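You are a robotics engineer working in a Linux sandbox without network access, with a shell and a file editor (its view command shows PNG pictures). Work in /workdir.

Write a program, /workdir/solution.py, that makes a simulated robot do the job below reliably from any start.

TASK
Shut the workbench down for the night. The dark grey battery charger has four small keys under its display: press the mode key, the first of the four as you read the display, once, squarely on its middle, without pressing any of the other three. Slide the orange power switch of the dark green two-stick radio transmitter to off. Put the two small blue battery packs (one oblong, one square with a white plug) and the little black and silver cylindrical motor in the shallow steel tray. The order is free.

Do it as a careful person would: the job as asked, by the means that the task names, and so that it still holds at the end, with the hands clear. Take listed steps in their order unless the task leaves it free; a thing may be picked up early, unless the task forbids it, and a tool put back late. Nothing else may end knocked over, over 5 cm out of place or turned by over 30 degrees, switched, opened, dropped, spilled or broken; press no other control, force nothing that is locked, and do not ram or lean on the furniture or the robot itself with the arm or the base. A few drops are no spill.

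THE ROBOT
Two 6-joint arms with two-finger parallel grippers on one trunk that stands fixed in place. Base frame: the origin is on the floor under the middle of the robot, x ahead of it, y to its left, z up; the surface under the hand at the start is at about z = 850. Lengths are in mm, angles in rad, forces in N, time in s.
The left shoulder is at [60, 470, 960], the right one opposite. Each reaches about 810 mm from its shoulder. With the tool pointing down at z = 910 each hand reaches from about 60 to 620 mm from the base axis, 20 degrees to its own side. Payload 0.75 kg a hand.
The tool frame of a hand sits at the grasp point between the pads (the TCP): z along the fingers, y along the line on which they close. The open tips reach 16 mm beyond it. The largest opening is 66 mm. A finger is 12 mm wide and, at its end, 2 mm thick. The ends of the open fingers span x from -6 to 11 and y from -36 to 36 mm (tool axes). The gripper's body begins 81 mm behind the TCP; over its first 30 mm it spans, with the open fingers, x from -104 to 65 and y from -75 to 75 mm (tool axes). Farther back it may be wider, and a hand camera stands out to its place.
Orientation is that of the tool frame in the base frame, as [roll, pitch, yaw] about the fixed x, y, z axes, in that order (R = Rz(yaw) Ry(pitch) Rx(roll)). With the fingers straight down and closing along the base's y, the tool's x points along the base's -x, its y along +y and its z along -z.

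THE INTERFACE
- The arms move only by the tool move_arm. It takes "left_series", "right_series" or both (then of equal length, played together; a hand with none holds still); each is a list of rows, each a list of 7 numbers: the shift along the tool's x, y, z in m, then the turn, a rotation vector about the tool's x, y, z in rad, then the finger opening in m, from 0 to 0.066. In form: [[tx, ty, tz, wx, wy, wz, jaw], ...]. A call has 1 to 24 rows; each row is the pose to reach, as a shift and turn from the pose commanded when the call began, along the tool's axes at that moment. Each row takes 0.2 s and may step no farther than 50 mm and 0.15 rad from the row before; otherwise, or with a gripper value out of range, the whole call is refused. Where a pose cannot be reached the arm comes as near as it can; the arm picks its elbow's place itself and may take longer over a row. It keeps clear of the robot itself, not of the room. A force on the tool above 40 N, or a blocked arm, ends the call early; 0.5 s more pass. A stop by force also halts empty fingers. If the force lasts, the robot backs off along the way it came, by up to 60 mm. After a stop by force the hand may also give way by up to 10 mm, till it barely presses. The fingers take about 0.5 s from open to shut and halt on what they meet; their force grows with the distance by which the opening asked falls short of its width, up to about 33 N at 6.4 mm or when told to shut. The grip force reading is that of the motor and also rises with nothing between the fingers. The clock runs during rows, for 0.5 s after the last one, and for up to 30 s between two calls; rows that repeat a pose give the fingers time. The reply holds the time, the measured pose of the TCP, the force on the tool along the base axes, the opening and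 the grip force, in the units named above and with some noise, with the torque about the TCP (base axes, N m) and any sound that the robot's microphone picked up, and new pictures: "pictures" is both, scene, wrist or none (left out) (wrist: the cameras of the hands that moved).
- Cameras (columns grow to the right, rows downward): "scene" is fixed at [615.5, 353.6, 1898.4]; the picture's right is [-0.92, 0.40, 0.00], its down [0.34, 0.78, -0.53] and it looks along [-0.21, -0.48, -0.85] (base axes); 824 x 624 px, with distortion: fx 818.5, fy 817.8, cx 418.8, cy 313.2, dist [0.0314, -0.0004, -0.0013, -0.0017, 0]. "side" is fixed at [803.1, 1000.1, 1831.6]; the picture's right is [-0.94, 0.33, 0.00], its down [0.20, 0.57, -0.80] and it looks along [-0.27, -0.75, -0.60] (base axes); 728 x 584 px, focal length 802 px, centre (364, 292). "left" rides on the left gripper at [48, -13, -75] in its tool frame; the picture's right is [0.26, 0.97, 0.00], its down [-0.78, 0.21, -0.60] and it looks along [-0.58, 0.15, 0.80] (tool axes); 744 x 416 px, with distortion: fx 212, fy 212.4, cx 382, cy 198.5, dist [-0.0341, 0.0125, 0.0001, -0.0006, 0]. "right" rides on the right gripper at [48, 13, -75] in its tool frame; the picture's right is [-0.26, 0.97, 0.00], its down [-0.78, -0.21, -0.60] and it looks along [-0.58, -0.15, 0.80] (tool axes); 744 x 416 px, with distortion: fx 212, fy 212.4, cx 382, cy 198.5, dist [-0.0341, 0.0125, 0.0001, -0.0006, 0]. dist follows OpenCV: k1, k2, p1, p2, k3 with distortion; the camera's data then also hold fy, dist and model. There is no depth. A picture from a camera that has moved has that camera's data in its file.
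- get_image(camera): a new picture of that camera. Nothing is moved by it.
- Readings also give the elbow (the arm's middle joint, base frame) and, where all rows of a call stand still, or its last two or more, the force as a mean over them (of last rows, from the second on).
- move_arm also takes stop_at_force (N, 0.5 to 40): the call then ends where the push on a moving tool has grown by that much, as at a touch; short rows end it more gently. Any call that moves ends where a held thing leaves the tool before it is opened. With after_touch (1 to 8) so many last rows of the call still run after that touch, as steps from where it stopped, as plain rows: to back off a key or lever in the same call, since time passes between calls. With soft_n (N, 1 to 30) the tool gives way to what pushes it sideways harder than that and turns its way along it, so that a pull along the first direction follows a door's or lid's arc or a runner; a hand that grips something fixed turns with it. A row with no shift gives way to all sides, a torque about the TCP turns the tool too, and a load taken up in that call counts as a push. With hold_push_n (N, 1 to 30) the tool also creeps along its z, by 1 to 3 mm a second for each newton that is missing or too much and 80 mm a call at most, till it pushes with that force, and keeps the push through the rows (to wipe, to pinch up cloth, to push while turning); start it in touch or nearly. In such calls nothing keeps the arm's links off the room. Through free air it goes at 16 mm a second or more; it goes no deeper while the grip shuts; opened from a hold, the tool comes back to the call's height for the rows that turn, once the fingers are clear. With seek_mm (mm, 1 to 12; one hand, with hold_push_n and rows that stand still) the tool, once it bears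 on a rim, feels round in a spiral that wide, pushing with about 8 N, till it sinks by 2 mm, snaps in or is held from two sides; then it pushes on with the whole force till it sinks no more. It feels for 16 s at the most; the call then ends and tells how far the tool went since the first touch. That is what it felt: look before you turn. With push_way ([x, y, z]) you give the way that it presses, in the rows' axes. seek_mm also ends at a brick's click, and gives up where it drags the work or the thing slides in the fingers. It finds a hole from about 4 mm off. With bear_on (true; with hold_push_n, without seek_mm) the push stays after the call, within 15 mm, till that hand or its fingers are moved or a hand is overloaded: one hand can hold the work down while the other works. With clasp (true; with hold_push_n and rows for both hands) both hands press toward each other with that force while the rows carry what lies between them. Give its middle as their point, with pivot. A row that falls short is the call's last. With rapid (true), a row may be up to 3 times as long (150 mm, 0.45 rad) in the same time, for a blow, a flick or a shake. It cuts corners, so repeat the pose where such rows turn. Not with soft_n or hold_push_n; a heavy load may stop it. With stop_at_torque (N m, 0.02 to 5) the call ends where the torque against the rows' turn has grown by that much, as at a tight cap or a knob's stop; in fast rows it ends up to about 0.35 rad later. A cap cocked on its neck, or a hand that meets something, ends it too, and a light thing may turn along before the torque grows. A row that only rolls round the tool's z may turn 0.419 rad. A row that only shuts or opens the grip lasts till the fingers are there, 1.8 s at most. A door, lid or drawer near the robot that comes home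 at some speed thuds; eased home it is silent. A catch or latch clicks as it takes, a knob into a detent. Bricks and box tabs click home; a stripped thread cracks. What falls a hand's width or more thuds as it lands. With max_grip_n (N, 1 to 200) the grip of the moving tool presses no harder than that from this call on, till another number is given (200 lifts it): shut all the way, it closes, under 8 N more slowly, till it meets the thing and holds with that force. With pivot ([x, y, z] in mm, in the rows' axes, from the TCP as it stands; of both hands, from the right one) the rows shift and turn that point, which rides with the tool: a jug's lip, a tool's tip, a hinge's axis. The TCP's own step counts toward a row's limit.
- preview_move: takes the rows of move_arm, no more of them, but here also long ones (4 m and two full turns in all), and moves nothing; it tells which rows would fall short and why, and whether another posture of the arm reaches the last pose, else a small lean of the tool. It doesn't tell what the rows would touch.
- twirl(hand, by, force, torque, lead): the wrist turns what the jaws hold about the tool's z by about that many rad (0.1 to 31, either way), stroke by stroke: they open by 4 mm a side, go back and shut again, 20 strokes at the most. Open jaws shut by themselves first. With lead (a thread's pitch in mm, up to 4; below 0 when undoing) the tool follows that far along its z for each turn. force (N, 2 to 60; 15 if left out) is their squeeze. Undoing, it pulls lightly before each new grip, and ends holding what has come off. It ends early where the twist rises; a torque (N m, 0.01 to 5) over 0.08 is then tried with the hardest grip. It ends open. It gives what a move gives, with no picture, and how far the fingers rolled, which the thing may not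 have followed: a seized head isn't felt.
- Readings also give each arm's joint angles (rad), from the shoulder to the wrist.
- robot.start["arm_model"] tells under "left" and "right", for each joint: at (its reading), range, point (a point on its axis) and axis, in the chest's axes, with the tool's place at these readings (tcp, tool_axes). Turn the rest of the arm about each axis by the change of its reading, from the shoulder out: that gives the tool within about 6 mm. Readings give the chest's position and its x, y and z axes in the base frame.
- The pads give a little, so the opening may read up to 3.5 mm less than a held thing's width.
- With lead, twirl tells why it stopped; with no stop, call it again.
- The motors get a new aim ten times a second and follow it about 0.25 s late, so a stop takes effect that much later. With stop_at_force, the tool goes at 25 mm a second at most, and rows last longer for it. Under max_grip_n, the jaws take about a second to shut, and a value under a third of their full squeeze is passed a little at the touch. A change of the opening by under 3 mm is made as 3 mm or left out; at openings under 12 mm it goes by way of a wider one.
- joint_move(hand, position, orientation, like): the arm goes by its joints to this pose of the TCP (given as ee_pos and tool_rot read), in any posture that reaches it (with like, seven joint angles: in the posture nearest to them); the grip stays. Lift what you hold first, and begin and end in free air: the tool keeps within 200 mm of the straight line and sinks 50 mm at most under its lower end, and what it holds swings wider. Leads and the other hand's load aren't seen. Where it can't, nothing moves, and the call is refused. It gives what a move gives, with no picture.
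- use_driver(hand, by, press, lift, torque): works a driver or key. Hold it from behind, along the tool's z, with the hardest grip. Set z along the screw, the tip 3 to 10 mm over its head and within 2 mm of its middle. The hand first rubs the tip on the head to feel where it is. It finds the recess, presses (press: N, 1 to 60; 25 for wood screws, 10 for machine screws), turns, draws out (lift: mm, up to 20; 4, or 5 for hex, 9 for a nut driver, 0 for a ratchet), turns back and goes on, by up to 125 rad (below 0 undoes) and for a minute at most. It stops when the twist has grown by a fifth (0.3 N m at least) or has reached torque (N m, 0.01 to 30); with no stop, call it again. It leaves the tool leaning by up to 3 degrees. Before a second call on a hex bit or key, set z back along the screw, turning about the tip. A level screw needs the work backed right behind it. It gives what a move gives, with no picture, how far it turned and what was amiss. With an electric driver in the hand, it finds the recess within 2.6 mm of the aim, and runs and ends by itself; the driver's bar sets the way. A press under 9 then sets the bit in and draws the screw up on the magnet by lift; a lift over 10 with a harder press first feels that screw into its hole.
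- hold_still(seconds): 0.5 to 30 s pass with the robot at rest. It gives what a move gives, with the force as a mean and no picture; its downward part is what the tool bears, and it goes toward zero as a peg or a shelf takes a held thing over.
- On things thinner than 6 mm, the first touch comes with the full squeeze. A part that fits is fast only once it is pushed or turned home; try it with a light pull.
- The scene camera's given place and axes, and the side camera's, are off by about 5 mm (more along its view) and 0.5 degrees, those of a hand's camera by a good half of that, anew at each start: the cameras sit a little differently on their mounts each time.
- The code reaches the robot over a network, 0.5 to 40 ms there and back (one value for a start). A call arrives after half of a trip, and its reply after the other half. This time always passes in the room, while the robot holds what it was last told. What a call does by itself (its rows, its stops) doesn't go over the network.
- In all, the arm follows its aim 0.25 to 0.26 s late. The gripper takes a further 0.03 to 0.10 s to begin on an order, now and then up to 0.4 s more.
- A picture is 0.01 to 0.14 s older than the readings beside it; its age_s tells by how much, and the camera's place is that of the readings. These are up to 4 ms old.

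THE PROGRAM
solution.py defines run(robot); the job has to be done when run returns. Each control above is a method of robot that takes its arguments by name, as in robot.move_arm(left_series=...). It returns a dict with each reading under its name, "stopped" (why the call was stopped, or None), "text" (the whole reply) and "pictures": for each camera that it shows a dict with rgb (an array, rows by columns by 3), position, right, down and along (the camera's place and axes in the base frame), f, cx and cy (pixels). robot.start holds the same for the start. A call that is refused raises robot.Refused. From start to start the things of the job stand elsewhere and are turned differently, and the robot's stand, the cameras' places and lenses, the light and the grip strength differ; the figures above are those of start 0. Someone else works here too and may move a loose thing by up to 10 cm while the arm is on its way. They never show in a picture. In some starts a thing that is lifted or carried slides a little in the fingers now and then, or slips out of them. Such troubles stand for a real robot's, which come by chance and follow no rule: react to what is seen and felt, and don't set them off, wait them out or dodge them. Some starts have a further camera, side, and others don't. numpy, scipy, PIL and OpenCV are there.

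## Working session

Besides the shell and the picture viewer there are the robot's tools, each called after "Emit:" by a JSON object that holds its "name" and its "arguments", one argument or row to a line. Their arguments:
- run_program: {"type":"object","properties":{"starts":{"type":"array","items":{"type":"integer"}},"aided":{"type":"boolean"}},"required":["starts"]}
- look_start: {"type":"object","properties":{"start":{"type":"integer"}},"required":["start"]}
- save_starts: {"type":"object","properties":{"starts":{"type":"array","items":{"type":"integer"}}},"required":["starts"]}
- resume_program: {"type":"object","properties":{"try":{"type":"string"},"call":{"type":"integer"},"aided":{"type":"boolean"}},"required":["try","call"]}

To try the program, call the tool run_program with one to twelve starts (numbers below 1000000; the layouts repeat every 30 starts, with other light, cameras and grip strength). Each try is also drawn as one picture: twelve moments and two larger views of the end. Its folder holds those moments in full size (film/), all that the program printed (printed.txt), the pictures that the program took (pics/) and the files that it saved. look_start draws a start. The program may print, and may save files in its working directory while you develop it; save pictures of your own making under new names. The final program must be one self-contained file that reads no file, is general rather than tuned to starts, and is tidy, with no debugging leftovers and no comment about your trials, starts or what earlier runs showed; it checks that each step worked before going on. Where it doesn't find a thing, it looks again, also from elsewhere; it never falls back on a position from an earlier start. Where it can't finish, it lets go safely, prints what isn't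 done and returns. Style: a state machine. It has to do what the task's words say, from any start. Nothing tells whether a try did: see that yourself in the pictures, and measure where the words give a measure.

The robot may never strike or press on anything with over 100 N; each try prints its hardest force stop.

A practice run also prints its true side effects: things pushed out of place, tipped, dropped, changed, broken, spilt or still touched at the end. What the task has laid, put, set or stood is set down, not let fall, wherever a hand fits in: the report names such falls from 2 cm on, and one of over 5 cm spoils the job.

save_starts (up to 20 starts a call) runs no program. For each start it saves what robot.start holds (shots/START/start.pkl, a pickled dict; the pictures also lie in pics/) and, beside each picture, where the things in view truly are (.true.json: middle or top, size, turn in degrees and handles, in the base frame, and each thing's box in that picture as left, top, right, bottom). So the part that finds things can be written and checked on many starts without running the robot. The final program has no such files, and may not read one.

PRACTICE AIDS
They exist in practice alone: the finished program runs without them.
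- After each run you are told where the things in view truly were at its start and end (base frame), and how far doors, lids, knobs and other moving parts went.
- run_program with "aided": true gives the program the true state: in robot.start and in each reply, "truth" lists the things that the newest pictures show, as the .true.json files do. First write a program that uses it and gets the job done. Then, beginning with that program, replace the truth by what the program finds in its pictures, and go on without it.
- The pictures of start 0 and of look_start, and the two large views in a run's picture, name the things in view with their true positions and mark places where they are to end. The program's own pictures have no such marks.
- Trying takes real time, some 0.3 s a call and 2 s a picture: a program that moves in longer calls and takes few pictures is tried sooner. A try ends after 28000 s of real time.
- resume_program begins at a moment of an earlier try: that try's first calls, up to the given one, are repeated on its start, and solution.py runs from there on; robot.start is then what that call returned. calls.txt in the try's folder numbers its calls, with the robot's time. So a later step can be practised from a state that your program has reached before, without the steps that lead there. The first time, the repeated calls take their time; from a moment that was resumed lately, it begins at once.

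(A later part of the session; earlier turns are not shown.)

```bash
cd /workdir; sed -n 900,1290p solution.py
```

```text
CAR_SURFACE = np.vstack([np.vstack([*(WHEEL + hub for hub in CAR_HUBS), *(box_surface(*box, 4) for box in CAR_BOXES)])
                         @ CAR_ROLL.T, box_surface((2, 11, -49), (16, 16, 100), 4),
                         box_surface((2, 11, -94), (70, 70, 10), 4)])

# The transmitter's origin lies midway between its sticks; the switch slides along x, and is off far from them.
SWITCH_ON, SWITCH_OFF, KNOB_SIZE = -28.5, -38.5, np.array([9.0, 12.0, 7.0])
KNOB = Shape(42, [("orange", outline((0, 0, 0), KNOB_SIZE, 3))], 0.5, cell=0.25)
TRANSMITTER_FACE = [
    *(("pale", [(disc((0, y, 0), radius), value) for radius, value in ((33, -1), (28, 1), (22, -1), (12, 0))])
      for y in (-46.5, 46.5)),
    ("orange", outline((-33, 0, 3), (20, 12, 0), 14))]
TRANSMITTER = Shape(
    38.5, TRANSMITTER_FACE, 0.3,
    boxes=(((-18, 0, -19), (150, 172, 38)), ((70, 0, -15), (32, 96, 20)),
           ((0, -46.5, 18), (12, 12, 36)), ((0, 46.5, 18), (12, 12, 36))),
    from_afar=[*TRANSMITTER_FACE,
               ("ground", [(block((-18, 0, 0), (190, 210, 0)), 1), (block((-18, 0, 0), (146, 168, 0)), -1)])],
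    step=deg(6))

TRAY_INSIDE, TRAY_FLOOR, TRAY_RIM = np.array([121.0, 76.0]), 2.0, 20.0
TRAY = Shape(
    10, [("steel", [(block((0, 0, 0), (140, 96, 20)), -1),
                    (np.vstack([block((0, 0, 10), (128, 84, 0)), block((0, 0, -10), (123, 78, 0))]), 1),
                    (block((0, 0, 0), (100, 56, 0)), 0)])], 0.6,
    boxes=(*(((x, 0, 0), (4, 84, 20)) for x in (-62.5, 62.5)), *(((0, y, 0), (129, 4, 20)) for y in (-40, 40))),
    cell=0.75, step=deg(6))


def motor_ring(x):
    return "red", [(block((x - 2, 0, 6.5), (13, 9, 0)), -1), (block((x, 0, 6.5), (5, 9, 0)), 0),
                   (block((x, 0, 6.5), (2, 9, 0)), 1)]


# A grip is the direction in which the fingers close, the least and the greatest width there, and a cost.
ITEMS = {
    "square pack": Shape(
        5.5, [("blue", outline((0, 0, 0), (29.5, 20.5, 11)))], 0.45,
        boxes=(((0, 0, 0), (30, 21, 11)), ((0, 0, 2), (18, 41, 6))),
        grips=((0, 29.5, 30, 0), (np.pi / 2, 20, 41, 30)), width=21),
    "oblong pack": Shape(
        5, [("blue", [*outline((1.2, 0, 0), (35.5, 23, 10)), (block((4, 0, 5), (25, 19, 0)), 0),
                      (block((-17.5, 0, 0), (3, 18, 8)), 0)])], 0.45,
        boxes=(((0, 0, 0), (38, 23, 10)),),
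        grips=((np.pi / 2, 23, 23, 0), (0, 38, 38, 8)), width=22),
    "motor": Shape(
        7.5, [("metal", [(roller(-15, 15, 11.5), -1), (roller(-10.5, 10.5, 7.5), 1),
                         (block((5.5, 0, 4), (4.5, 15, 6)), 0)]),
              ("metal", [(block((17, 0, 0), (7, 14, 0)), -1), (roller(13, 21, 2.5), 0), (roller(13, 20, 1), 1)]),
              motor_ring(5.5)], 0.4,
        boxes=(((0, 0, 0), (21, 15, 15)), ((15, 0, 0), (10, 3, 3))),
        grips=((np.pi / 2, 14, 16, 0), (0, 20, 41, 40)),
        from_afar=[("metal", [(roller(-14.5, 14.5, 11.5), -1), (roller(-10.5, 10.5, 7.5), 1)]),
                   ("ground", [(roller(-22, 22, 17), 1), (roller(-13.5, 13.5, 10), 0)])]),
}
# On the tray's steel, the motor stands out by its red ring alone.
IN_TRAY = {**ITEMS, "motor": Shape(
    9.5, [motor_ring(0), ("steel", [(block((0, 0, 3), (16, 24, 0)), 1), (block((0, 0, 5), (6, 16, 0)), 0)])], 0.42,
    boxes=(((0, 0, 0), (32, 16, 15)),))}
# The motor may come to stand on its end when it slips out of the fingers.
STANDING_MOTOR = Shape(
    10.5, [("metal", [(post(21, 13.5), -1), (post(21, 9.5), 0), (disc((0, 0, 10.5), 7.5), 1)]),
           ("ground", [(post(21, 15), 1), (post(21, 10), 0), (post(21, 7), -1)])], 0.58,
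    boxes=(((0, 0, 0), (16, 16, 21)),),
    grips=tuple((direction, 14, 21, 0) for direction in deg(np.arange(0, 180, 30))), step=deg(90))


def spot(shapes, views, middle, reach, allowed, doubt=1.0, known=()):
    """Finds those of the named shapes that lie in an area, each at a place of its own, besides the known ones."""
    found = dict(known)
    sought = {name: shape for name, shape in shapes.items() if name not in found}

    def find(shape):
        def vacant(places):
            return allowed(places) & away_from(places, [fit.position for fit in found.values()], shape.width)
        return shape.settle(views, shape.search(views, middle, reach, vacant), True, vacant)

    while sought:
        fits = {name: find(shape) for name, shape in sought.items()}
        name = max(fits, key=lambda n: fits[n].score)
        if fits[name].score >= doubt * sought.pop(name).least:
            found[name] = fits[name]
    return found


# ---------------------------------------------------------------------------------------------- planning

HOVER, CARRY = 50.0, TRAY_RIM + 10
# Stages on the way to the key: by how much the waist stands turned aside, and how high the hand is.
KEY_STAGES = (0.13, 38), (0.01, 26), (0, 19)


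def strain(q):
    """A cost for nearly stretched elbows, where friction shows as a large force."""
    return 40 * (short_of(0.8, q[..., 2]) + short_of(0.55, q[..., 2]))


def reachable(*postures):
    return np.flatnonzero(~np.isnan(sum(postures)).any(-1))


def plan_look(arm, point, distance, way):
    """The cheapest safe posture from which the hand camera sees a point along a certain way, and its cost."""
    heading, lean, roll, farther = combinations(deg(np.arange(-90, 91, 18)), deg(np.arange(0, 61, 12)),
                                                deg(np.arange(-180, 180, 20)), [1, 1.25, 1.6])
    R = tool_frame(heading, lean, roll)
    sight = R @ unit(PAD + [12, 0, 0] - arm.seat)
    q = arm.posture(R, point - R @ arm.seat - (distance * farther)[:, None] * sight)
    k = reachable(q)
    if not k.size:
        return None, np.inf
    gap = arm.clearance(q[k], hand_points(OPEN)[::2])
    ray = point - sight[k, None] * np.arange(60, 200, 10)[:, None]
    hidden = np.minimum(short_of(8, arm.room.distance(ray)), 12).sum(1)
    cost = (angle_between(sight[k], way) + 40 * (farther[k] - 1) + 0.25 * hidden + 0.5 * strain(q[k])
            + 4 * np.abs(q[k] - arm.q).max(1) + 2 * short_of(35, gap) + np.where(gap < 18, np.inf, 0))
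    return q[k[cost.argmin()]], cost.min()


@dataclass
class Grasp:
    """A pose in which the fingers stand on either side of an item; load and middle are the item in tool axes."""
    arm: Arm
    name: str
    R: np.ndarray
    tcp: np.ndarray
    widths: tuple
    opening: float
    load: np.ndarray
    middle: np.ndarray
    cost: float


def plan_grasps(arm, name, shape, fit):
    """The ways in which an arm can take an item, the best first."""
    grasps = []
    surface = fit.to_base(np.vstack([box_surface(*box, pitch=7) for box in shape.boxes]))
    flip, lean, tilt = combinations([0, np.pi], deg(np.arange(-36, 37, 6)), deg([-10, -5, 0, 5, 10]))
    for (direction, least, most, dislike), spare in ((grip, spare) for grip in shape.grips for spare in (16, 8)):
        R = turn(2, fit.yaw + direction + flip - np.pi / 2) @ turn(0, tilt) @ turn(1, np.pi - lean)
        tips, tcp = tip_points(most + spare), fit.position - R @ PAD
        lowest = (tips @ flipped(R))[..., 2].min(1) + tcp[:, 2]
        tcp = tcp + R[..., 2] * ((fit.position[2] - shape.height + 1.5 - lowest) / R[:, 2, 2])[:, None]
        stages = [arm.posture(R, tcp + by) for by in (0, -HOVER * R[..., 2], CARRY * UP)]
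        k = reachable(*stages)
        if not k.size:
            continue
        body = np.min([arm.clearance(q[k], hand_points(most + spare, -25), name) for q in stages], axis=0)
        fingers = arm.room.distance(tips @ flipped(R[k]) + tcp[k, None], name).min(1)
        uneven = most * np.sin(np.abs(tilt[k]))
        cost = (dislike + (16 - spare) + 0.3 * np.degrees(np.abs(lean[k])) + 4 * uneven + 2 * uneven ** 2
                + 2 * short_of(20, body) + 6 * short_of(4, fingers) + strain(stages[2][k])
                + 3 * np.abs(stages[1][k] - arm.q).max(1))
        grasps += [Grasp(arm, name, R[i], tcp[i], (least, most), most + spare, (surface - tcp[i]) @ R[i],
                         (fit.position - tcp[i]) @ R[i], c) for i, c in zip(k[body > 0], cost[body > 0])]
    return sorted(grasps, key=lambda grasp: grasp.cost)


@dataclass
class Delivery:
    """The path that carries an item to above a free place in the tray, and the pose in which it is let go."""
    path: np.ndarray
    R: np.ndarray
    tcp: np.ndarray
    cost: float


def plan_delivery(grasp, R0, tcp0, tray, last):
    """From a pose at carrying height to the best place in the tray, with the item kept level; None if there is none.

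    The middle of the tray is kept free for the last item.
    """
    arm, room = grasp.arm, grasp.arm.room
    spin, u, v = combinations(deg(np.arange(-180, 181, 15)), np.arange(-45, 46, 5.0), np.arange(-24, 25, 6.0))
    R = turn(2, spin) @ R0
    place = tray.to_base(np.c_[u, v, 0 * u])
    tcp = place - R @ grasp.middle
    tcp[:, 2] = grasp.tcp[2] + TRAY_FLOOR
    down, above = arm.posture(R, tcp), arm.posture(R, tcp + CARRY * UP)
    k = reachable(down, above)
    if not k.size:
        return None
    load, tips = (points @ flipped(R[k]) + tcp[k, None]
                  for points in (grasp.load, tip_points(grasp.widths[1] + 6)[::2]))
    margin = np.minimum(room.distance(load[:, ::2], grasp.name).min(1), room.distance(tips, grasp.name).min(1) + 2)
    aside = np.linalg.norm((load - tray.position)[..., :2], axis=-1).min(1)
    cost = (6 * short_of(6, margin) + 0.3 * short_of(12, margin) + 0.8 * short_of(0 if last else 28, aside)
            + 1.5 * np.abs(spin[k]) + strain(above[k]))
    for i, c in sorted(zip(k[margin > 1], cost[margin > 1]), key=lambda pair: pair[1])[:60:2]:
        body = arm.clearance(down[i], hand_points(grasp.opening, -25), grasp.name)
        path = plan_carry(grasp, R0, tcp0, spin[i], tcp[i] + (CARRY - TRAY_FLOOR) * UP) if body > 8 else None
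        if path is not None:
            return Delivery(path, R[i], tcp[i], c)
    return None


def plan_carry(grasp, R0, tcp0, spin, tcp1):
    """A level path for a held item: straight if that is clear, else round or, at last, over what is in the way."""
    arm = grasp.arm
    share = np.linspace(0, 1, 30)[:, None]
    R = turn(2, share[:, 0] * spin) @ R0
    start, end = tcp0 + R0 @ grasp.middle, tcp1 + R[-1] @ grasp.middle
    aside = np.cross(UP, unit(end - start + [1e-6, 0, 0]))
    for swerve, rise in ((0, 0), (35, 0), (-35, 0), (70, 0), (-70, 0), (110, 0), (-110, 0), (0, 18)):
        bow = np.sin(np.pi * share) ** 0.7 * (swerve * aside + rise * UP)
        path = arm.posture(R, start + share * (end - start) + bow - R @ grasp.middle)
        if np.isnan(path).any() or np.abs(np.diff(path, axis=0)).max() > 0.6:
            continue
        gaps = np.minimum(arm.clearance(path, hand_points(grasp.widths[1], -25), grasp.name) - 7,
                          arm.clearance(path, np.vstack([grasp.load, tip_points(grasp.widths[1])]), grasp.name))
        if gaps.min() > min(7, gaps[0] - 1):
            return path
    return None


def plan_fetch(arms, name, fit, tray, last):
    """The grasp that makes taking an item and setting it in the tray easiest; None if there is none."""
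    best, lowest = None, np.inf
    for arm in arms:
        failed = set()
        for grasp in plan_grasps(arm, name, ITEMS[name], fit)[:80]:
            slant = tuple(np.round(grasp.R[2], 2))
            if grasp.cost >= lowest or slant in failed:
                continue
            delivery = plan_delivery(grasp, grasp.R, grasp.tcp + CARRY * UP, tray, last)
            if delivery is None:
                failed.add(slant)
            elif grasp.cost + delivery.cost < lowest:
                best, lowest = grasp, grasp.cost + delivery.cost
                if delivery.cost < 18:
                    break
    return best


def tipped(grasp):
    """The pose in which the hand leans as far the other way, so that what it holds is tipped over on the spot."""
    R = grasp.R @ turn(1, -2 * np.arcsin(grasp.R[2, 0]))
    return R, grasp.tcp + (grasp.R - R) @ grasp.middle


def plan_tipping(arms, fit):
    """The best leaning grasp by which the standing motor can be laid on its side; None if there is none."""
    grasps = [grasp for arm in arms for grasp in plan_grasps(arm, "motor", STANDING_MOTOR, fit)]
    for grasp in sorted(grasps, key=lambda grasp: grasp.cost):
        q = grasp.arm.posture(*tipped(grasp))
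        if abs(grasp.R[2, 0]) > 0.55 and not np.isnan(q).any():
            if grasp.arm.clearance(q, hand_points(grasp.opening, -25), "motor") > 10:
                return grasp
    return None


def plan_slide(arm, radio, knob):
    """Tool axes, and the places of the TCP before and after the closed fingertips have pushed the switch off."""
    lean, tilt, flip = combinations(deg(np.arange(-12, 25, 4)), deg(np.arange(-24, 25, 4)), [0, np.pi])
    R = turn(2, radio.yaw) @ turn(0, tilt) @ tool_frame(0, lean, flip)
    edge = np.where(flip[:, None] == 0, [9.0, 0, TIP], [-2.0, 0, TIP])
    start, end = (radio.to_base([x + KNOB_SIZE[0] / 2, knob[1], 0]) + 4 * UP - np.einsum("nij,nj->ni", R, edge)
                  for x in (knob[0] + 18, SWITCH_OFF))
    stages = [arm.posture(R, tcp) for tcp in (start, end, start + HOVER * UP)]
    k = reachable(*stages)
    if not k.size:
        return None, np.inf
    body = np.min([arm.clearance(q[k], hand_points(0, -20)) for q in stages], axis=0)
    cost = (np.degrees(np.abs(lean[k]) + 0.6 * np.abs(tilt[k])) + 4 * flip[k] + 3 * short_of(18, body)
            + strain(stages[2][k]))
    i = k[cost.argmin()]
    return (R[i], start[i], end[i]), cost.min()


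def key_normal(panel):
    return panel.to_base(on_panel(0, 0, 1)) - panel.position


def key_middle(panel):
    """The aim for the mode key's middle: a little short of it, since the soft arm creeps up the slope as it presses."""
    return panel.to_base(on_panel(0, -1.2, KEY_RISE))


def press_corner(R, panel):
    """The point of the closed fingertips that meets the key first."""
    return PAD - np.clip(8 * flipped(R) @ key_normal(panel), -1, 1) * [4.5, 1, 0]


def press_place(R, panel):
    """The place of the TCP at which the fingertips touch the middle of the mode key."""
    return key_middle(panel) - np.einsum("...ij,...j->...i", R, press_corner(R, panel))


def key_stages(q, side):
    """The postures by which the outstretched arm swings in from one side, under what overhangs, to a posture."""
    return [q + [side * aside, -height / 940, -height / 2000, 0, 0, 0] for aside, height in KEY_STAGES]


def plan_press(arm, panel, side, floor):
    """Tool axes that meet the key as squarely as reach and surroundings allow; None if there are none.

    The hand leans, and it bounces least on the key if it does so along the line on which the fingers close.
    """
    normal, best, lowest = key_normal(panel), None, np.inf
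    next_key = panel.to_base(on_panel(KEY_PITCH - 5.8, np.linspace(-5, 5, 5), KEY_RISE))
    for heading in panel.yaw + deg(np.arange(-60, 61, 3)):
        R = tool_frame(heading, *combinations(deg(np.arange(20, 69, 2)), deg(np.arange(-180, 180, 10))))
        R = R[np.abs(R[..., 0] @ normal) > 0.15]
        pressed = press_place(R, panel)
        q = arm.posture(R, pressed)
        k = reachable(q)
        if not k.size:
            continue
        R, stages = R[k], (q[k], *key_stages(q[k], side))
        gaps = np.min([arm.gaps(stage, hand_points(0, -40), floor=floor) for stage in stages], axis=0)
        tips = tip_points(0) @ flipped(R) + pressed[k, None]
        beside = np.linalg.norm(tips[:, :, None] - next_key, axis=-1).min((1, 2))
        cost = (0.5 * angle_between(R[..., 2], -normal) + 60 * short_of(0.52, np.abs(R[..., 1] @ normal))
                + crowding(gaps) + 4 * short_of(12, gaps.min(1)) + 2 * short_of(8, beside) + strain(q[k])
                + np.where(gaps.min(1) > 2, 0, np.inf))
        if cost.min() < lowest:
            best, lowest = R[cost.argmin()], cost.min()
    return best


# ---------------------------------------------------------------------------------------------- the job

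# Place of the TCP, then heading, lean and roll in degrees, for the right hand; the left one mirrors them.
SURVEY = [(280, -330, 1110, 0, 0, 0), (300, -130, 1110, 50, 10, 30), (390, -30, 1115, 70, 25, 110),
          (520, -160, 1115, 20, 38, 145), (370, -290, 1150, -5, 25, 0), (430, -480, 1115, 30, 15, -60),
          (560, -330, 1120, 25, 42, -145)]
PARKED = (260, -600, 1130, -30, 0, 0)
NEAR_BENCH, FAR_BENCH = (np.array([420, -50]), (200, 520)), (np.array([700, -50]), (170, 520))
WAYS = [-UP, np.array([0.4, 0.4, -1]), np.array([0.4, -0.4, -1]), np.array([-0.3, 0, -1])]
ATTEMPTS, TIME_LIMIT = 6, 1200


class Job:
    """The state machine: each state is a method that does one step, checks it, and returns the next state."""

    def __init__(self, robot):
        self.robot, self.room = robot, Room()
        self.arms = [Arm(robot, side, self.room) for side in ("right", "left")]
        self.calibration = Calibration(self.arms)
        self.shapes = {"tray": TRAY, "transmitter": TRANSMITTER, **ITEMS}
        self.fits, self.in_vain = {}, {name: [] for name in (*self.shapes, "charger")}
        self.attempts = dict.fromkeys(["survey", *ITEMS, "switch", "key"], 0)
        self.done, self.carried, self.set_in = set(), set(), set()
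        self.task = self.grasp = self.delivery = self.trail = self.plan = self.panel = self.car = None
        self.way_out, self.floor = None, MAT_Z + 3

    def run(self):
        after_trouble = {self.recover: self.let_go, self.let_go: self.choose, self.finish: None}
        state = self.choose
        while state:
            try:
                state = state()
            except (Trouble, self.robot.Refused) as trouble:
                print(f"{self.task}: {trouble}")
                state = after_trouble.get(state, self.recover)
        left = [task for task in self.attempts if task not in self.done]
        print("Not done: " + ", ".join(left) if left else "The workbench is shut down.")

    # ------------------------------------------------------------------ moving and looking

    def station(self, x, y, z, heading, lean, roll, **options):
        mirror = 1 if self.arm.side == "right" else -1
        R = tool_frame(deg(heading * mirror), deg(lean), deg(roll * mirror))
        self.arm.travel(self.arm.chain.inverse(R, np.array([x, y * mirror, z])), **options)

    def use(self, arm):
        """Works with this arm from now on, with the other one out of the way."""
        if arm is not self.arm:
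            self.station(*PARKED)
            self.arm = arm

    def glance(self):
        view = self.arm.view()
        self.calibration.add(view, 8)
        self.room.carve(view)
        return view

    def look(self, point, distance, way, arms=None):
        """Brings a hand camera to bear on a point."""
        plans = [(*plan_look(arm, point, distance, way), arm) for arm in arms or self.arms]
        q, cost, arm = min(plans, key=lambda plan: plan[1] + 15 * (plan[2] is not self.arm))
        if np.isinf(cost):
            raise Trouble("no safe place to look from")
        self.use(arm)
        arm.jaw = OPEN
        arm.travel(q, pictures="wrist")
        return self.glance()

    def note(self, name, fit):
        self.fits[name] = fit
        self.room.note(name, fit, self.shapes[name].boxes)
```

```bash
cd /workdir; sed -n 1290,1662p solution.py
```

```text
        self.room.note(name, fit, self.shapes[name].boxes)

    def in_tray(self, places, margin=0.0):
        return (np.abs(self.fits["tray"].to_own(places)[..., :2]) < TRAY_INSIDE / 2 + margin).all(-1)

    def open_to(self, name, ruled_out=()):
        """Where a thing may lie: not where another one is known to be."""
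        def allowed(places):
            good = away_from(places, ruled_out, 50)
            if name in ITEMS:
                good &= away_from(places, [self.fits[n].position for n in ITEMS if n != name and n in self.fits], 16)
                if "transmitter" in self.fits:
                    good &= (np.abs(self.fits["transmitter"].to_own(places)[..., :2] - [-18, 0]) > [75, 86]).any(-1)
                if "tray" in self.fits and name == "motor":
                    good &= ~self.in_tray(places, 6)
            return good
        return allowed

    def still_there(self, name, view):
        """Tells whether the view shows a thing about where it was, and notes its exact place."""
        old, shape = self.fits[name], self.shapes[name]
        new = shape.settle([view], old)
        moved = np.linalg.norm(new.position - old.position)
        same = moved < 13 and new.score > (max(shape.least, 0.72 * old.score) if moved > 4 else 0.7 * shape.least)
        if same:
            self.note(name, new)
        return same

    def relocate(self, name):
        """Finds a thing in a close view: near its last place, or else wherever a new round of looks shows it."""
        for attempt, way in enumerate(WAYS):
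            if attempt == 2 and name in self.fits:
                self.in_vain[name].append(self.fits[name].position)
            if attempt == 2 or name not in self.fits:
                self.take_stock(self.tour(8), [name], self.in_vain[name][-2:])
            if name not in self.fits:
                continue
            for _ in range(2):
                last = self.fits[name].position
                view = self.look(last, 210, way)
                fit = spot({name: self.shapes[name]}, [view], last, 150, self.open_to(name)).get(name)
                if fit is None:
                    break
                self.note(name, fit)
                if np.linalg.norm(fit.position - last) < 40:
                    self.room.update()
                    return view
        raise Trouble(f"the {name} is not to be seen")

    def tour(self, search):
        """Views of the whole bench from both hands."""
        views = []
        for arm in self.arms[::-1]:
            self.use(arm)
            arm.jaw = OPEN
            for station in SURVEY:
                self.station(*station, pictures="wrist")
                views.append(arm.view())
                self.calibration.add(views[-1], search)
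        return views

    def take_stock(self, views, names, ruled_out=()):
        for group in (("tray", "transmitter"), ("square pack", "oblong pack"), ("motor",)):
            sought = {name: self.shapes[name] for name in group if name in names}
            for name, fit in spot(sought, views, *NEAR_BENCH, self.open_to(group[0], ruled_out), doubt=0.4).items():
                self.note(name, fit)

    def place_car(self):
        """The model car is tall and open, so that its hull is too rough to pass close by; its own shape is not."""
        self.car = CAR.settle(self.calibration.views, self.car)
        if self.car.score > CAR.least:
            self.room.fill("car", self.car.to_base(CAR_SURFACE))
        self.room.update()

    # ------------------------------------------------------------------ states: in general

    def choose(self):
        tasks = self.attempts if "survey" in self.done else ["survey"]
        waiting = [task for task in tasks if task not in self.done and self.attempts[task] < ATTEMPTS]
        if not waiting or self.arm.reply["t"] > TIME_LIMIT:
            return self.finish
        self.task = min(waiting, key=lambda task: self.attempts[task] // 3)
        self.attempts[self.task] += 1
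        for arm in self.arms:
            arm.clicks = 0
        return {"survey": self.survey, "switch": self.find_switch, "key": self.find_key}.get(self.task, self.find_item)

    def survey(self):
        for arm in self.arms:
            arm.anchor()
        views = self.tour(26)
        if self.calibration.polish() > 0.01:
            raise Trouble("the views of the bench don't agree")
        for view in views:
            self.room.carve(view)
        self.take_stock(views, self.shapes)
        self.car = CAR.pick(views, *FAR_BENCH)
        self.place_car()
        self.done.add("survey")
        return self.check_tray

    def recover(self):
        """Takes the hand, and what it still holds, back the way it came."""
        if self.way_out is not None:
            return self.leave_key
        if self.trail is not None and self.holds():
            self.arm.follow(self.trail[np.abs(self.trail - self.arm.q).max(1).argmin()::-1], 12, free=False)
        return self.let_go

    def let_go(self):
        """Opens the fingers, low over the bench if they hold something, and draws the hand back."""
        arm, laden, self.trail = self.arm, self.trail is not None, None
        if self.task == "key" and arm.clicks:
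            self.done.add("key")
        if laden:
            place = arm.point(self.grasp.middle)
            below = np.r_[place[:2], BENCH_Z + self.shapes[self.task].height]
            self.note(self.task, Fit(below, self.fits[self.task].yaw, 0.0))
            if self.holds():
                arm.shift(below - place, 10, free=False)
                arm.grip(arm.opening + 8)
        arm.draw_back(55)
        return self.check_tray if laden else self.choose

    def finish(self):
        self.station(*PARKED)

    # ------------------------------------------------------------------ states: packs and motor

    def check_tray(self):
        """Looks where the tray stands, and which of the things that the hand has carried lie in it."""
        view, found = self.relocate("tray"), {}
        middle, shapes = self.fits["tray"].position, {name: IN_TRAY[name] for name in self.carried}
        for attempt, way in enumerate(WAYS[:3]):
            if attempt and self.carried - set(found):
                view = self.look(middle, 190, way)
            found = spot(shapes, [view], middle, 70, lambda places: self.in_tray(places, -6), 0.9, found)
            found = {name: fit for name, fit in found.items()
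                     if name in self.set_in or fit.score > 1.2 * shapes[name].least}
        for name, fit in found.items():
            self.fits[name] = fit
            self.room.note(name, fit, IN_TRAY[name].boxes)
        self.done = (self.done - self.carried) | set(found)
        return self.choose

    def holds(self):
        return self.grasp.widths[0] - 4.5 < self.arm.opening < self.grasp.widths[1] + 2

    def last_item(self):
        return self.done.issuperset(set(ITEMS) - {self.task})

    def motor_stands(self):
        """Looks whether the motor stands on its end near the place where the hand lost it."""
        last, allowed = self.fits["motor"].position, self.open_to("motor")
        views = [self.look(last, 210, way) for way in WAYS[:2]]
        found = spot({"standing": STANDING_MOTOR}, views, last, 110, allowed).get("standing")
        if found is None or spot({"lying": ITEMS["motor"]}, views, last, 110, allowed):
            return False
        self.shapes["motor"] = STANDING_MOTOR
        self.note("motor", found)
        self.room.update()
        return True

    def find_item(self):
        name = self.task
        self.shapes[name] = ITEMS[name]
        if "tray" not in self.fits:
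            self.relocate("tray")
        if not (name == "motor" and name in self.carried and self.motor_stands()):
            self.relocate(name)
            self.carried.discard(name)
        self.set_in.discard(name)
        return self.hover

    def hover(self):
        name, planned = self.task, self.fits[self.task]
        stands = self.shapes[name] is STANDING_MOTOR
        self.grasp = grasp = (plan_tipping(self.arms, planned) if stands else
                              plan_fetch(self.arms, name, planned, self.fits["tray"], self.last_item()))
        if grasp is None:
            self.look(planned.position, 200, WAYS[self.attempts[name] % len(WAYS)])
            raise Trouble("no clear way to take it to the tray")
        self.use(grasp.arm)
        self.arm.jaw = grasp.opening
        self.arm.travel(self.arm.posture(grasp.R, grasp.tcp - HOVER * grasp.R[:, 2]), pictures="wrist")
        if not self.still_there(name, self.glance()):
            raise Trouble("it is no longer where it was")
        now = self.fits[name]
        spin = turn(2, 0 if stands else now.yaw - planned.yaw)
        grasp.R, grasp.tcp = spin @ grasp.R, now.position + spin @ (grasp.tcp - planned.position)
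        return self.take_hold

    def take_hold(self):
        arm, grasp = self.arm, self.grasp
        arm.home_in(grasp.R, grasp.tcp - 24 * grasp.R[:, 2], 2.0, pace=15)
        arm.line(grasp.R, grasp.tcp, 8, free=False)
        arm.grip(0)
        if not self.holds():
            width = arm.opening
            arm.grip(grasp.opening)
            raise Trouble(f"the fingers closed to {width:.0f} mm")
        self.carried.add(self.task)
        self.trail = arm.straight(grasp.R, grasp.tcp + CARRY * UP)
        arm.follow(self.trail, 10)
        return self.tip_over if self.shapes[self.task] is STANDING_MOTOR else self.carry

    def tip_over(self):
        R, tcp = tipped(self.grasp)
        self.arm.line(R, tcp + CARRY * UP, 10)
        return self.let_go

    def carry(self):
        arm, tray = self.arm, self.fits["tray"]
        R, tcp = arm.chain.forward(arm.q)
        tcp[2] = self.grasp.tcp[2] + CARRY
        self.delivery = plan_delivery(self.grasp, R, tcp, tray, self.last_item())
        if self.delivery is None:
            raise Trouble("no way into the tray from here")
        self.trail = np.vstack([self.trail, self.delivery.path])
        arm.follow(self.delivery.path, 22, pictures="wrist")
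        if match([arm.view()], TRAY.layers, tray.position, 4, TRAY.cell, [tray.yaw]).score < 0.8 * TRAY.least:
            raise Trouble("the tray is no longer where it was")
        return self.set_down

    def set_down(self):
        arm, R, tcp = self.arm, self.delivery.R, self.delivery.tcp
        arm.home_in(R, tcp + (CARRY - 6) * UP, 2.0)
        arm.line(R, tcp - UP, 7, free=False)
        if not self.holds():
            raise Trouble("it is no longer between the fingers")
        arm.grip(arm.opening + 8)
        self.trail = None
        self.set_in.add(self.task)
        spin = R @ self.grasp.R.T
        old = self.fits[self.task]
        self.note(self.task, Fit(tcp + R @ self.grasp.middle, old.yaw + np.arctan2(spin[1, 0], spin[0, 0]), old.score))
        arm.line(R, tcp + CARRY * UP, 10)
        return self.check_tray

    # ------------------------------------------------------------------ states: transmitter

    def knob_place(self, view):
        radio = self.fits["transmitter"]
        knob = KNOB.settle([view], Fit(radio.to_base([-33, 0, 3.5]), radio.yaw, 0))
        if knob.score < KNOB.least:
            raise Trouble("the switch is not to be seen")
        return radio.to_own(knob.position)

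    def find_switch(self):
        knob = self.knob_place(self.relocate("transmitter"))
        if knob[0] < SWITCH_OFF + 1.2:
            self.done.add("switch")
            return self.choose
        plans = [(*plan_slide(arm, self.fits["transmitter"], knob), arm) for arm in self.arms]
        self.plan, cost, arm = min(plans, key=lambda plan: plan[1])
        if np.isinf(cost):
            raise Trouble("it is out of reach")
        self.use(arm)
        return self.slide_switch

    def slide_switch(self):
        arm, planned = self.arm, self.fits["transmitter"]
        R, start, end = self.plan
        arm.travel(arm.posture(R, start + HOVER * UP), pictures="wrist")
        if not self.still_there("transmitter", self.glance()):
            raise Trouble("the transmitter is no longer where it was")
        radio = self.fits["transmitter"]
        start, end = (radio.to_base(planned.to_own(place)) for place in (start, end))
        arm.grip(0)
        arm.home_in(R, start + 12 * UP, 1.5, pace=15)
        arm.home_in(R, start + 2 * UP, 1.0, pace=6)
        way = unit(end - start)
        for run_up in (7 * way + 2 * UP, 13 * way):  # takes up the joints' friction, by which the fingertips would sink
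            arm.line(R, start + run_up, 4)
        arm.line(R, end + 4 * way, 4, free=False)
        arm.line(R, start + 4 * UP, 10)
        arm.line(R, start + HOVER * UP, 20)
        return self.choose

    # ------------------------------------------------------------------ states: charger

    def find_key(self):
        others = [*(fit.position for fit in (self.car, *self.fits.values())), *self.in_vain["charger"][-2:]]
        self.panel = CHARGER.search(self.calibration.views, *FAR_BENCH, lambda places: away_from(places, others, 95))
        arm = min(self.arms, key=lambda a: np.linalg.norm(a.chain.shoulder - self.panel.position))
        for way in WAYS:
            past_car = unit((self.car.position - self.panel.position) * [0, 1, 0])
            middle = self.panel.to_base(on_panel(1.5 * KEY_PITCH, 0))
            view = self.look(middle, 200, way - 2 * key_normal(self.panel) + 1.2 * past_car, [arm])
            if (near := CHARGER.search([view], self.panel.position, 30)).score > CHARGER_PLAIN:
                self.panel = CHARGER.settle([view], near)
                return self.plan_key
            if (farther := CHARGER.search([view], self.panel.position, 130)).score > CHARGER_PLAIN:
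                self.panel = farther
        self.in_vain["charger"].append(self.panel.position)
        raise Trouble("the keys are not to be seen")

    def plan_key(self):
        self.room.fill("charger", self.panel.to_base(CHARGER_SURFACE))
        self.place_car()
        self.plan = plan_press(self.arm, self.panel, self.open_side(), self.floor)
        if self.plan is None:
            raise Trouble("there is no clear way to it")
        return self.aim_at_key

    def open_side(self):
        """The way (1 or -1) in which the waist turns the hand from the key away from the car."""
        return np.sign(np.cross(*(fit.position - self.arm.chain.shoulder for fit in (self.car, self.panel)))[2])

    def sight_panel(self, views):
        """Finds the keys anew in close views, at the distance at which their pattern has the right size."""
        rough = CHARGER.settle(views, self.panel)
        ray = unit(rough.position - views[-1].position)
        fits = [match(views, CHARGER.layers, rough.position + farther * ray, 1.5, CHARGER.cell,
                      rough.yaw + deg(np.arange(-1, 1.1, 0.5))) for farther in range(-8, 9, 2)]
        best = max(fits, key=lambda fit: fit.score)
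        if best.score < CHARGER.least:
            raise Trouble("the keys are not to be seen from close by")
        weights = [max(fit.score - 0.8 * best.score, 0) for fit in fits]
        self.panel = Fit(np.average([fit.position for fit in fits], 0, weights), best.yaw, best.score)

    def over_key(self):
        """Where the fingertips are from the middle of the key."""
        return self.arm.point(press_corner(self.plan, self.panel)) - key_middle(self.panel)

    def near_key(self, offset, **options):
        self.arm.nudge(self.plan, press_corner(self.plan, self.panel), key_middle(self.panel) + offset, **options)

    def aim_at_key(self):
        """Swings in over the key, looks, and brings the fingertips right above its middle by small steps."""
        arm = self.arm
        stages = key_stages(arm.posture(self.plan, press_place(self.plan, self.panel)), self.open_side())
        arm.grip(0)
        arm.travel(stages[0])
        self.way_out = stages[0]
        arm.ease(stages[1], 1, pictures="wrist")
        first = arm.view()
        self.sight_panel([first])
        self.near_key(min(KEY_STAGES[-1][1], self.over_key()[2] - 2) * UP, pictures="wrist")
        self.sight_panel([first, arm.view()])
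        for _ in range(5):
            offset = self.over_key()
            if offset[2] < 9 or np.hypot(*offset[:2]) < 1.0:
                break
            self.near_key(offset * [0.25, 0.25, 1] - 2 * UP)
        return self.press_key if np.hypot(*self.over_key()[:2]) < 1.7 else self.leave_key

    def press_key(self):
        """One even stroke well beyond the key; it goes deeper only as long as no click is heard."""
        for stroke in (self.over_key()[2] + 14, 8, 8):
            if not self.arm.clicks:
                self.arm.sink(stroke, 5)
        if not self.arm.clicks:
            self.floor += 3  # the gripper's body may have met the mat first
        return self.leave_key

    def leave_key(self):
        arm, way_out, self.way_out = self.arm, self.way_out, None
        for _ in range(3):
            if self.over_key()[2] < 12:
                with suppress(Stopped):
                    arm.unload()
        arm.ease(way_out, -1)
        if not arm.clicks:
            raise Trouble("it has not clicked")
        if arm.clicks > 1:
            print("The mode key clicked more than once: check the charger's mode.")
        self.done.add("key")
        return self.check_tray


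def run(robot):
    Job(robot).run()
```

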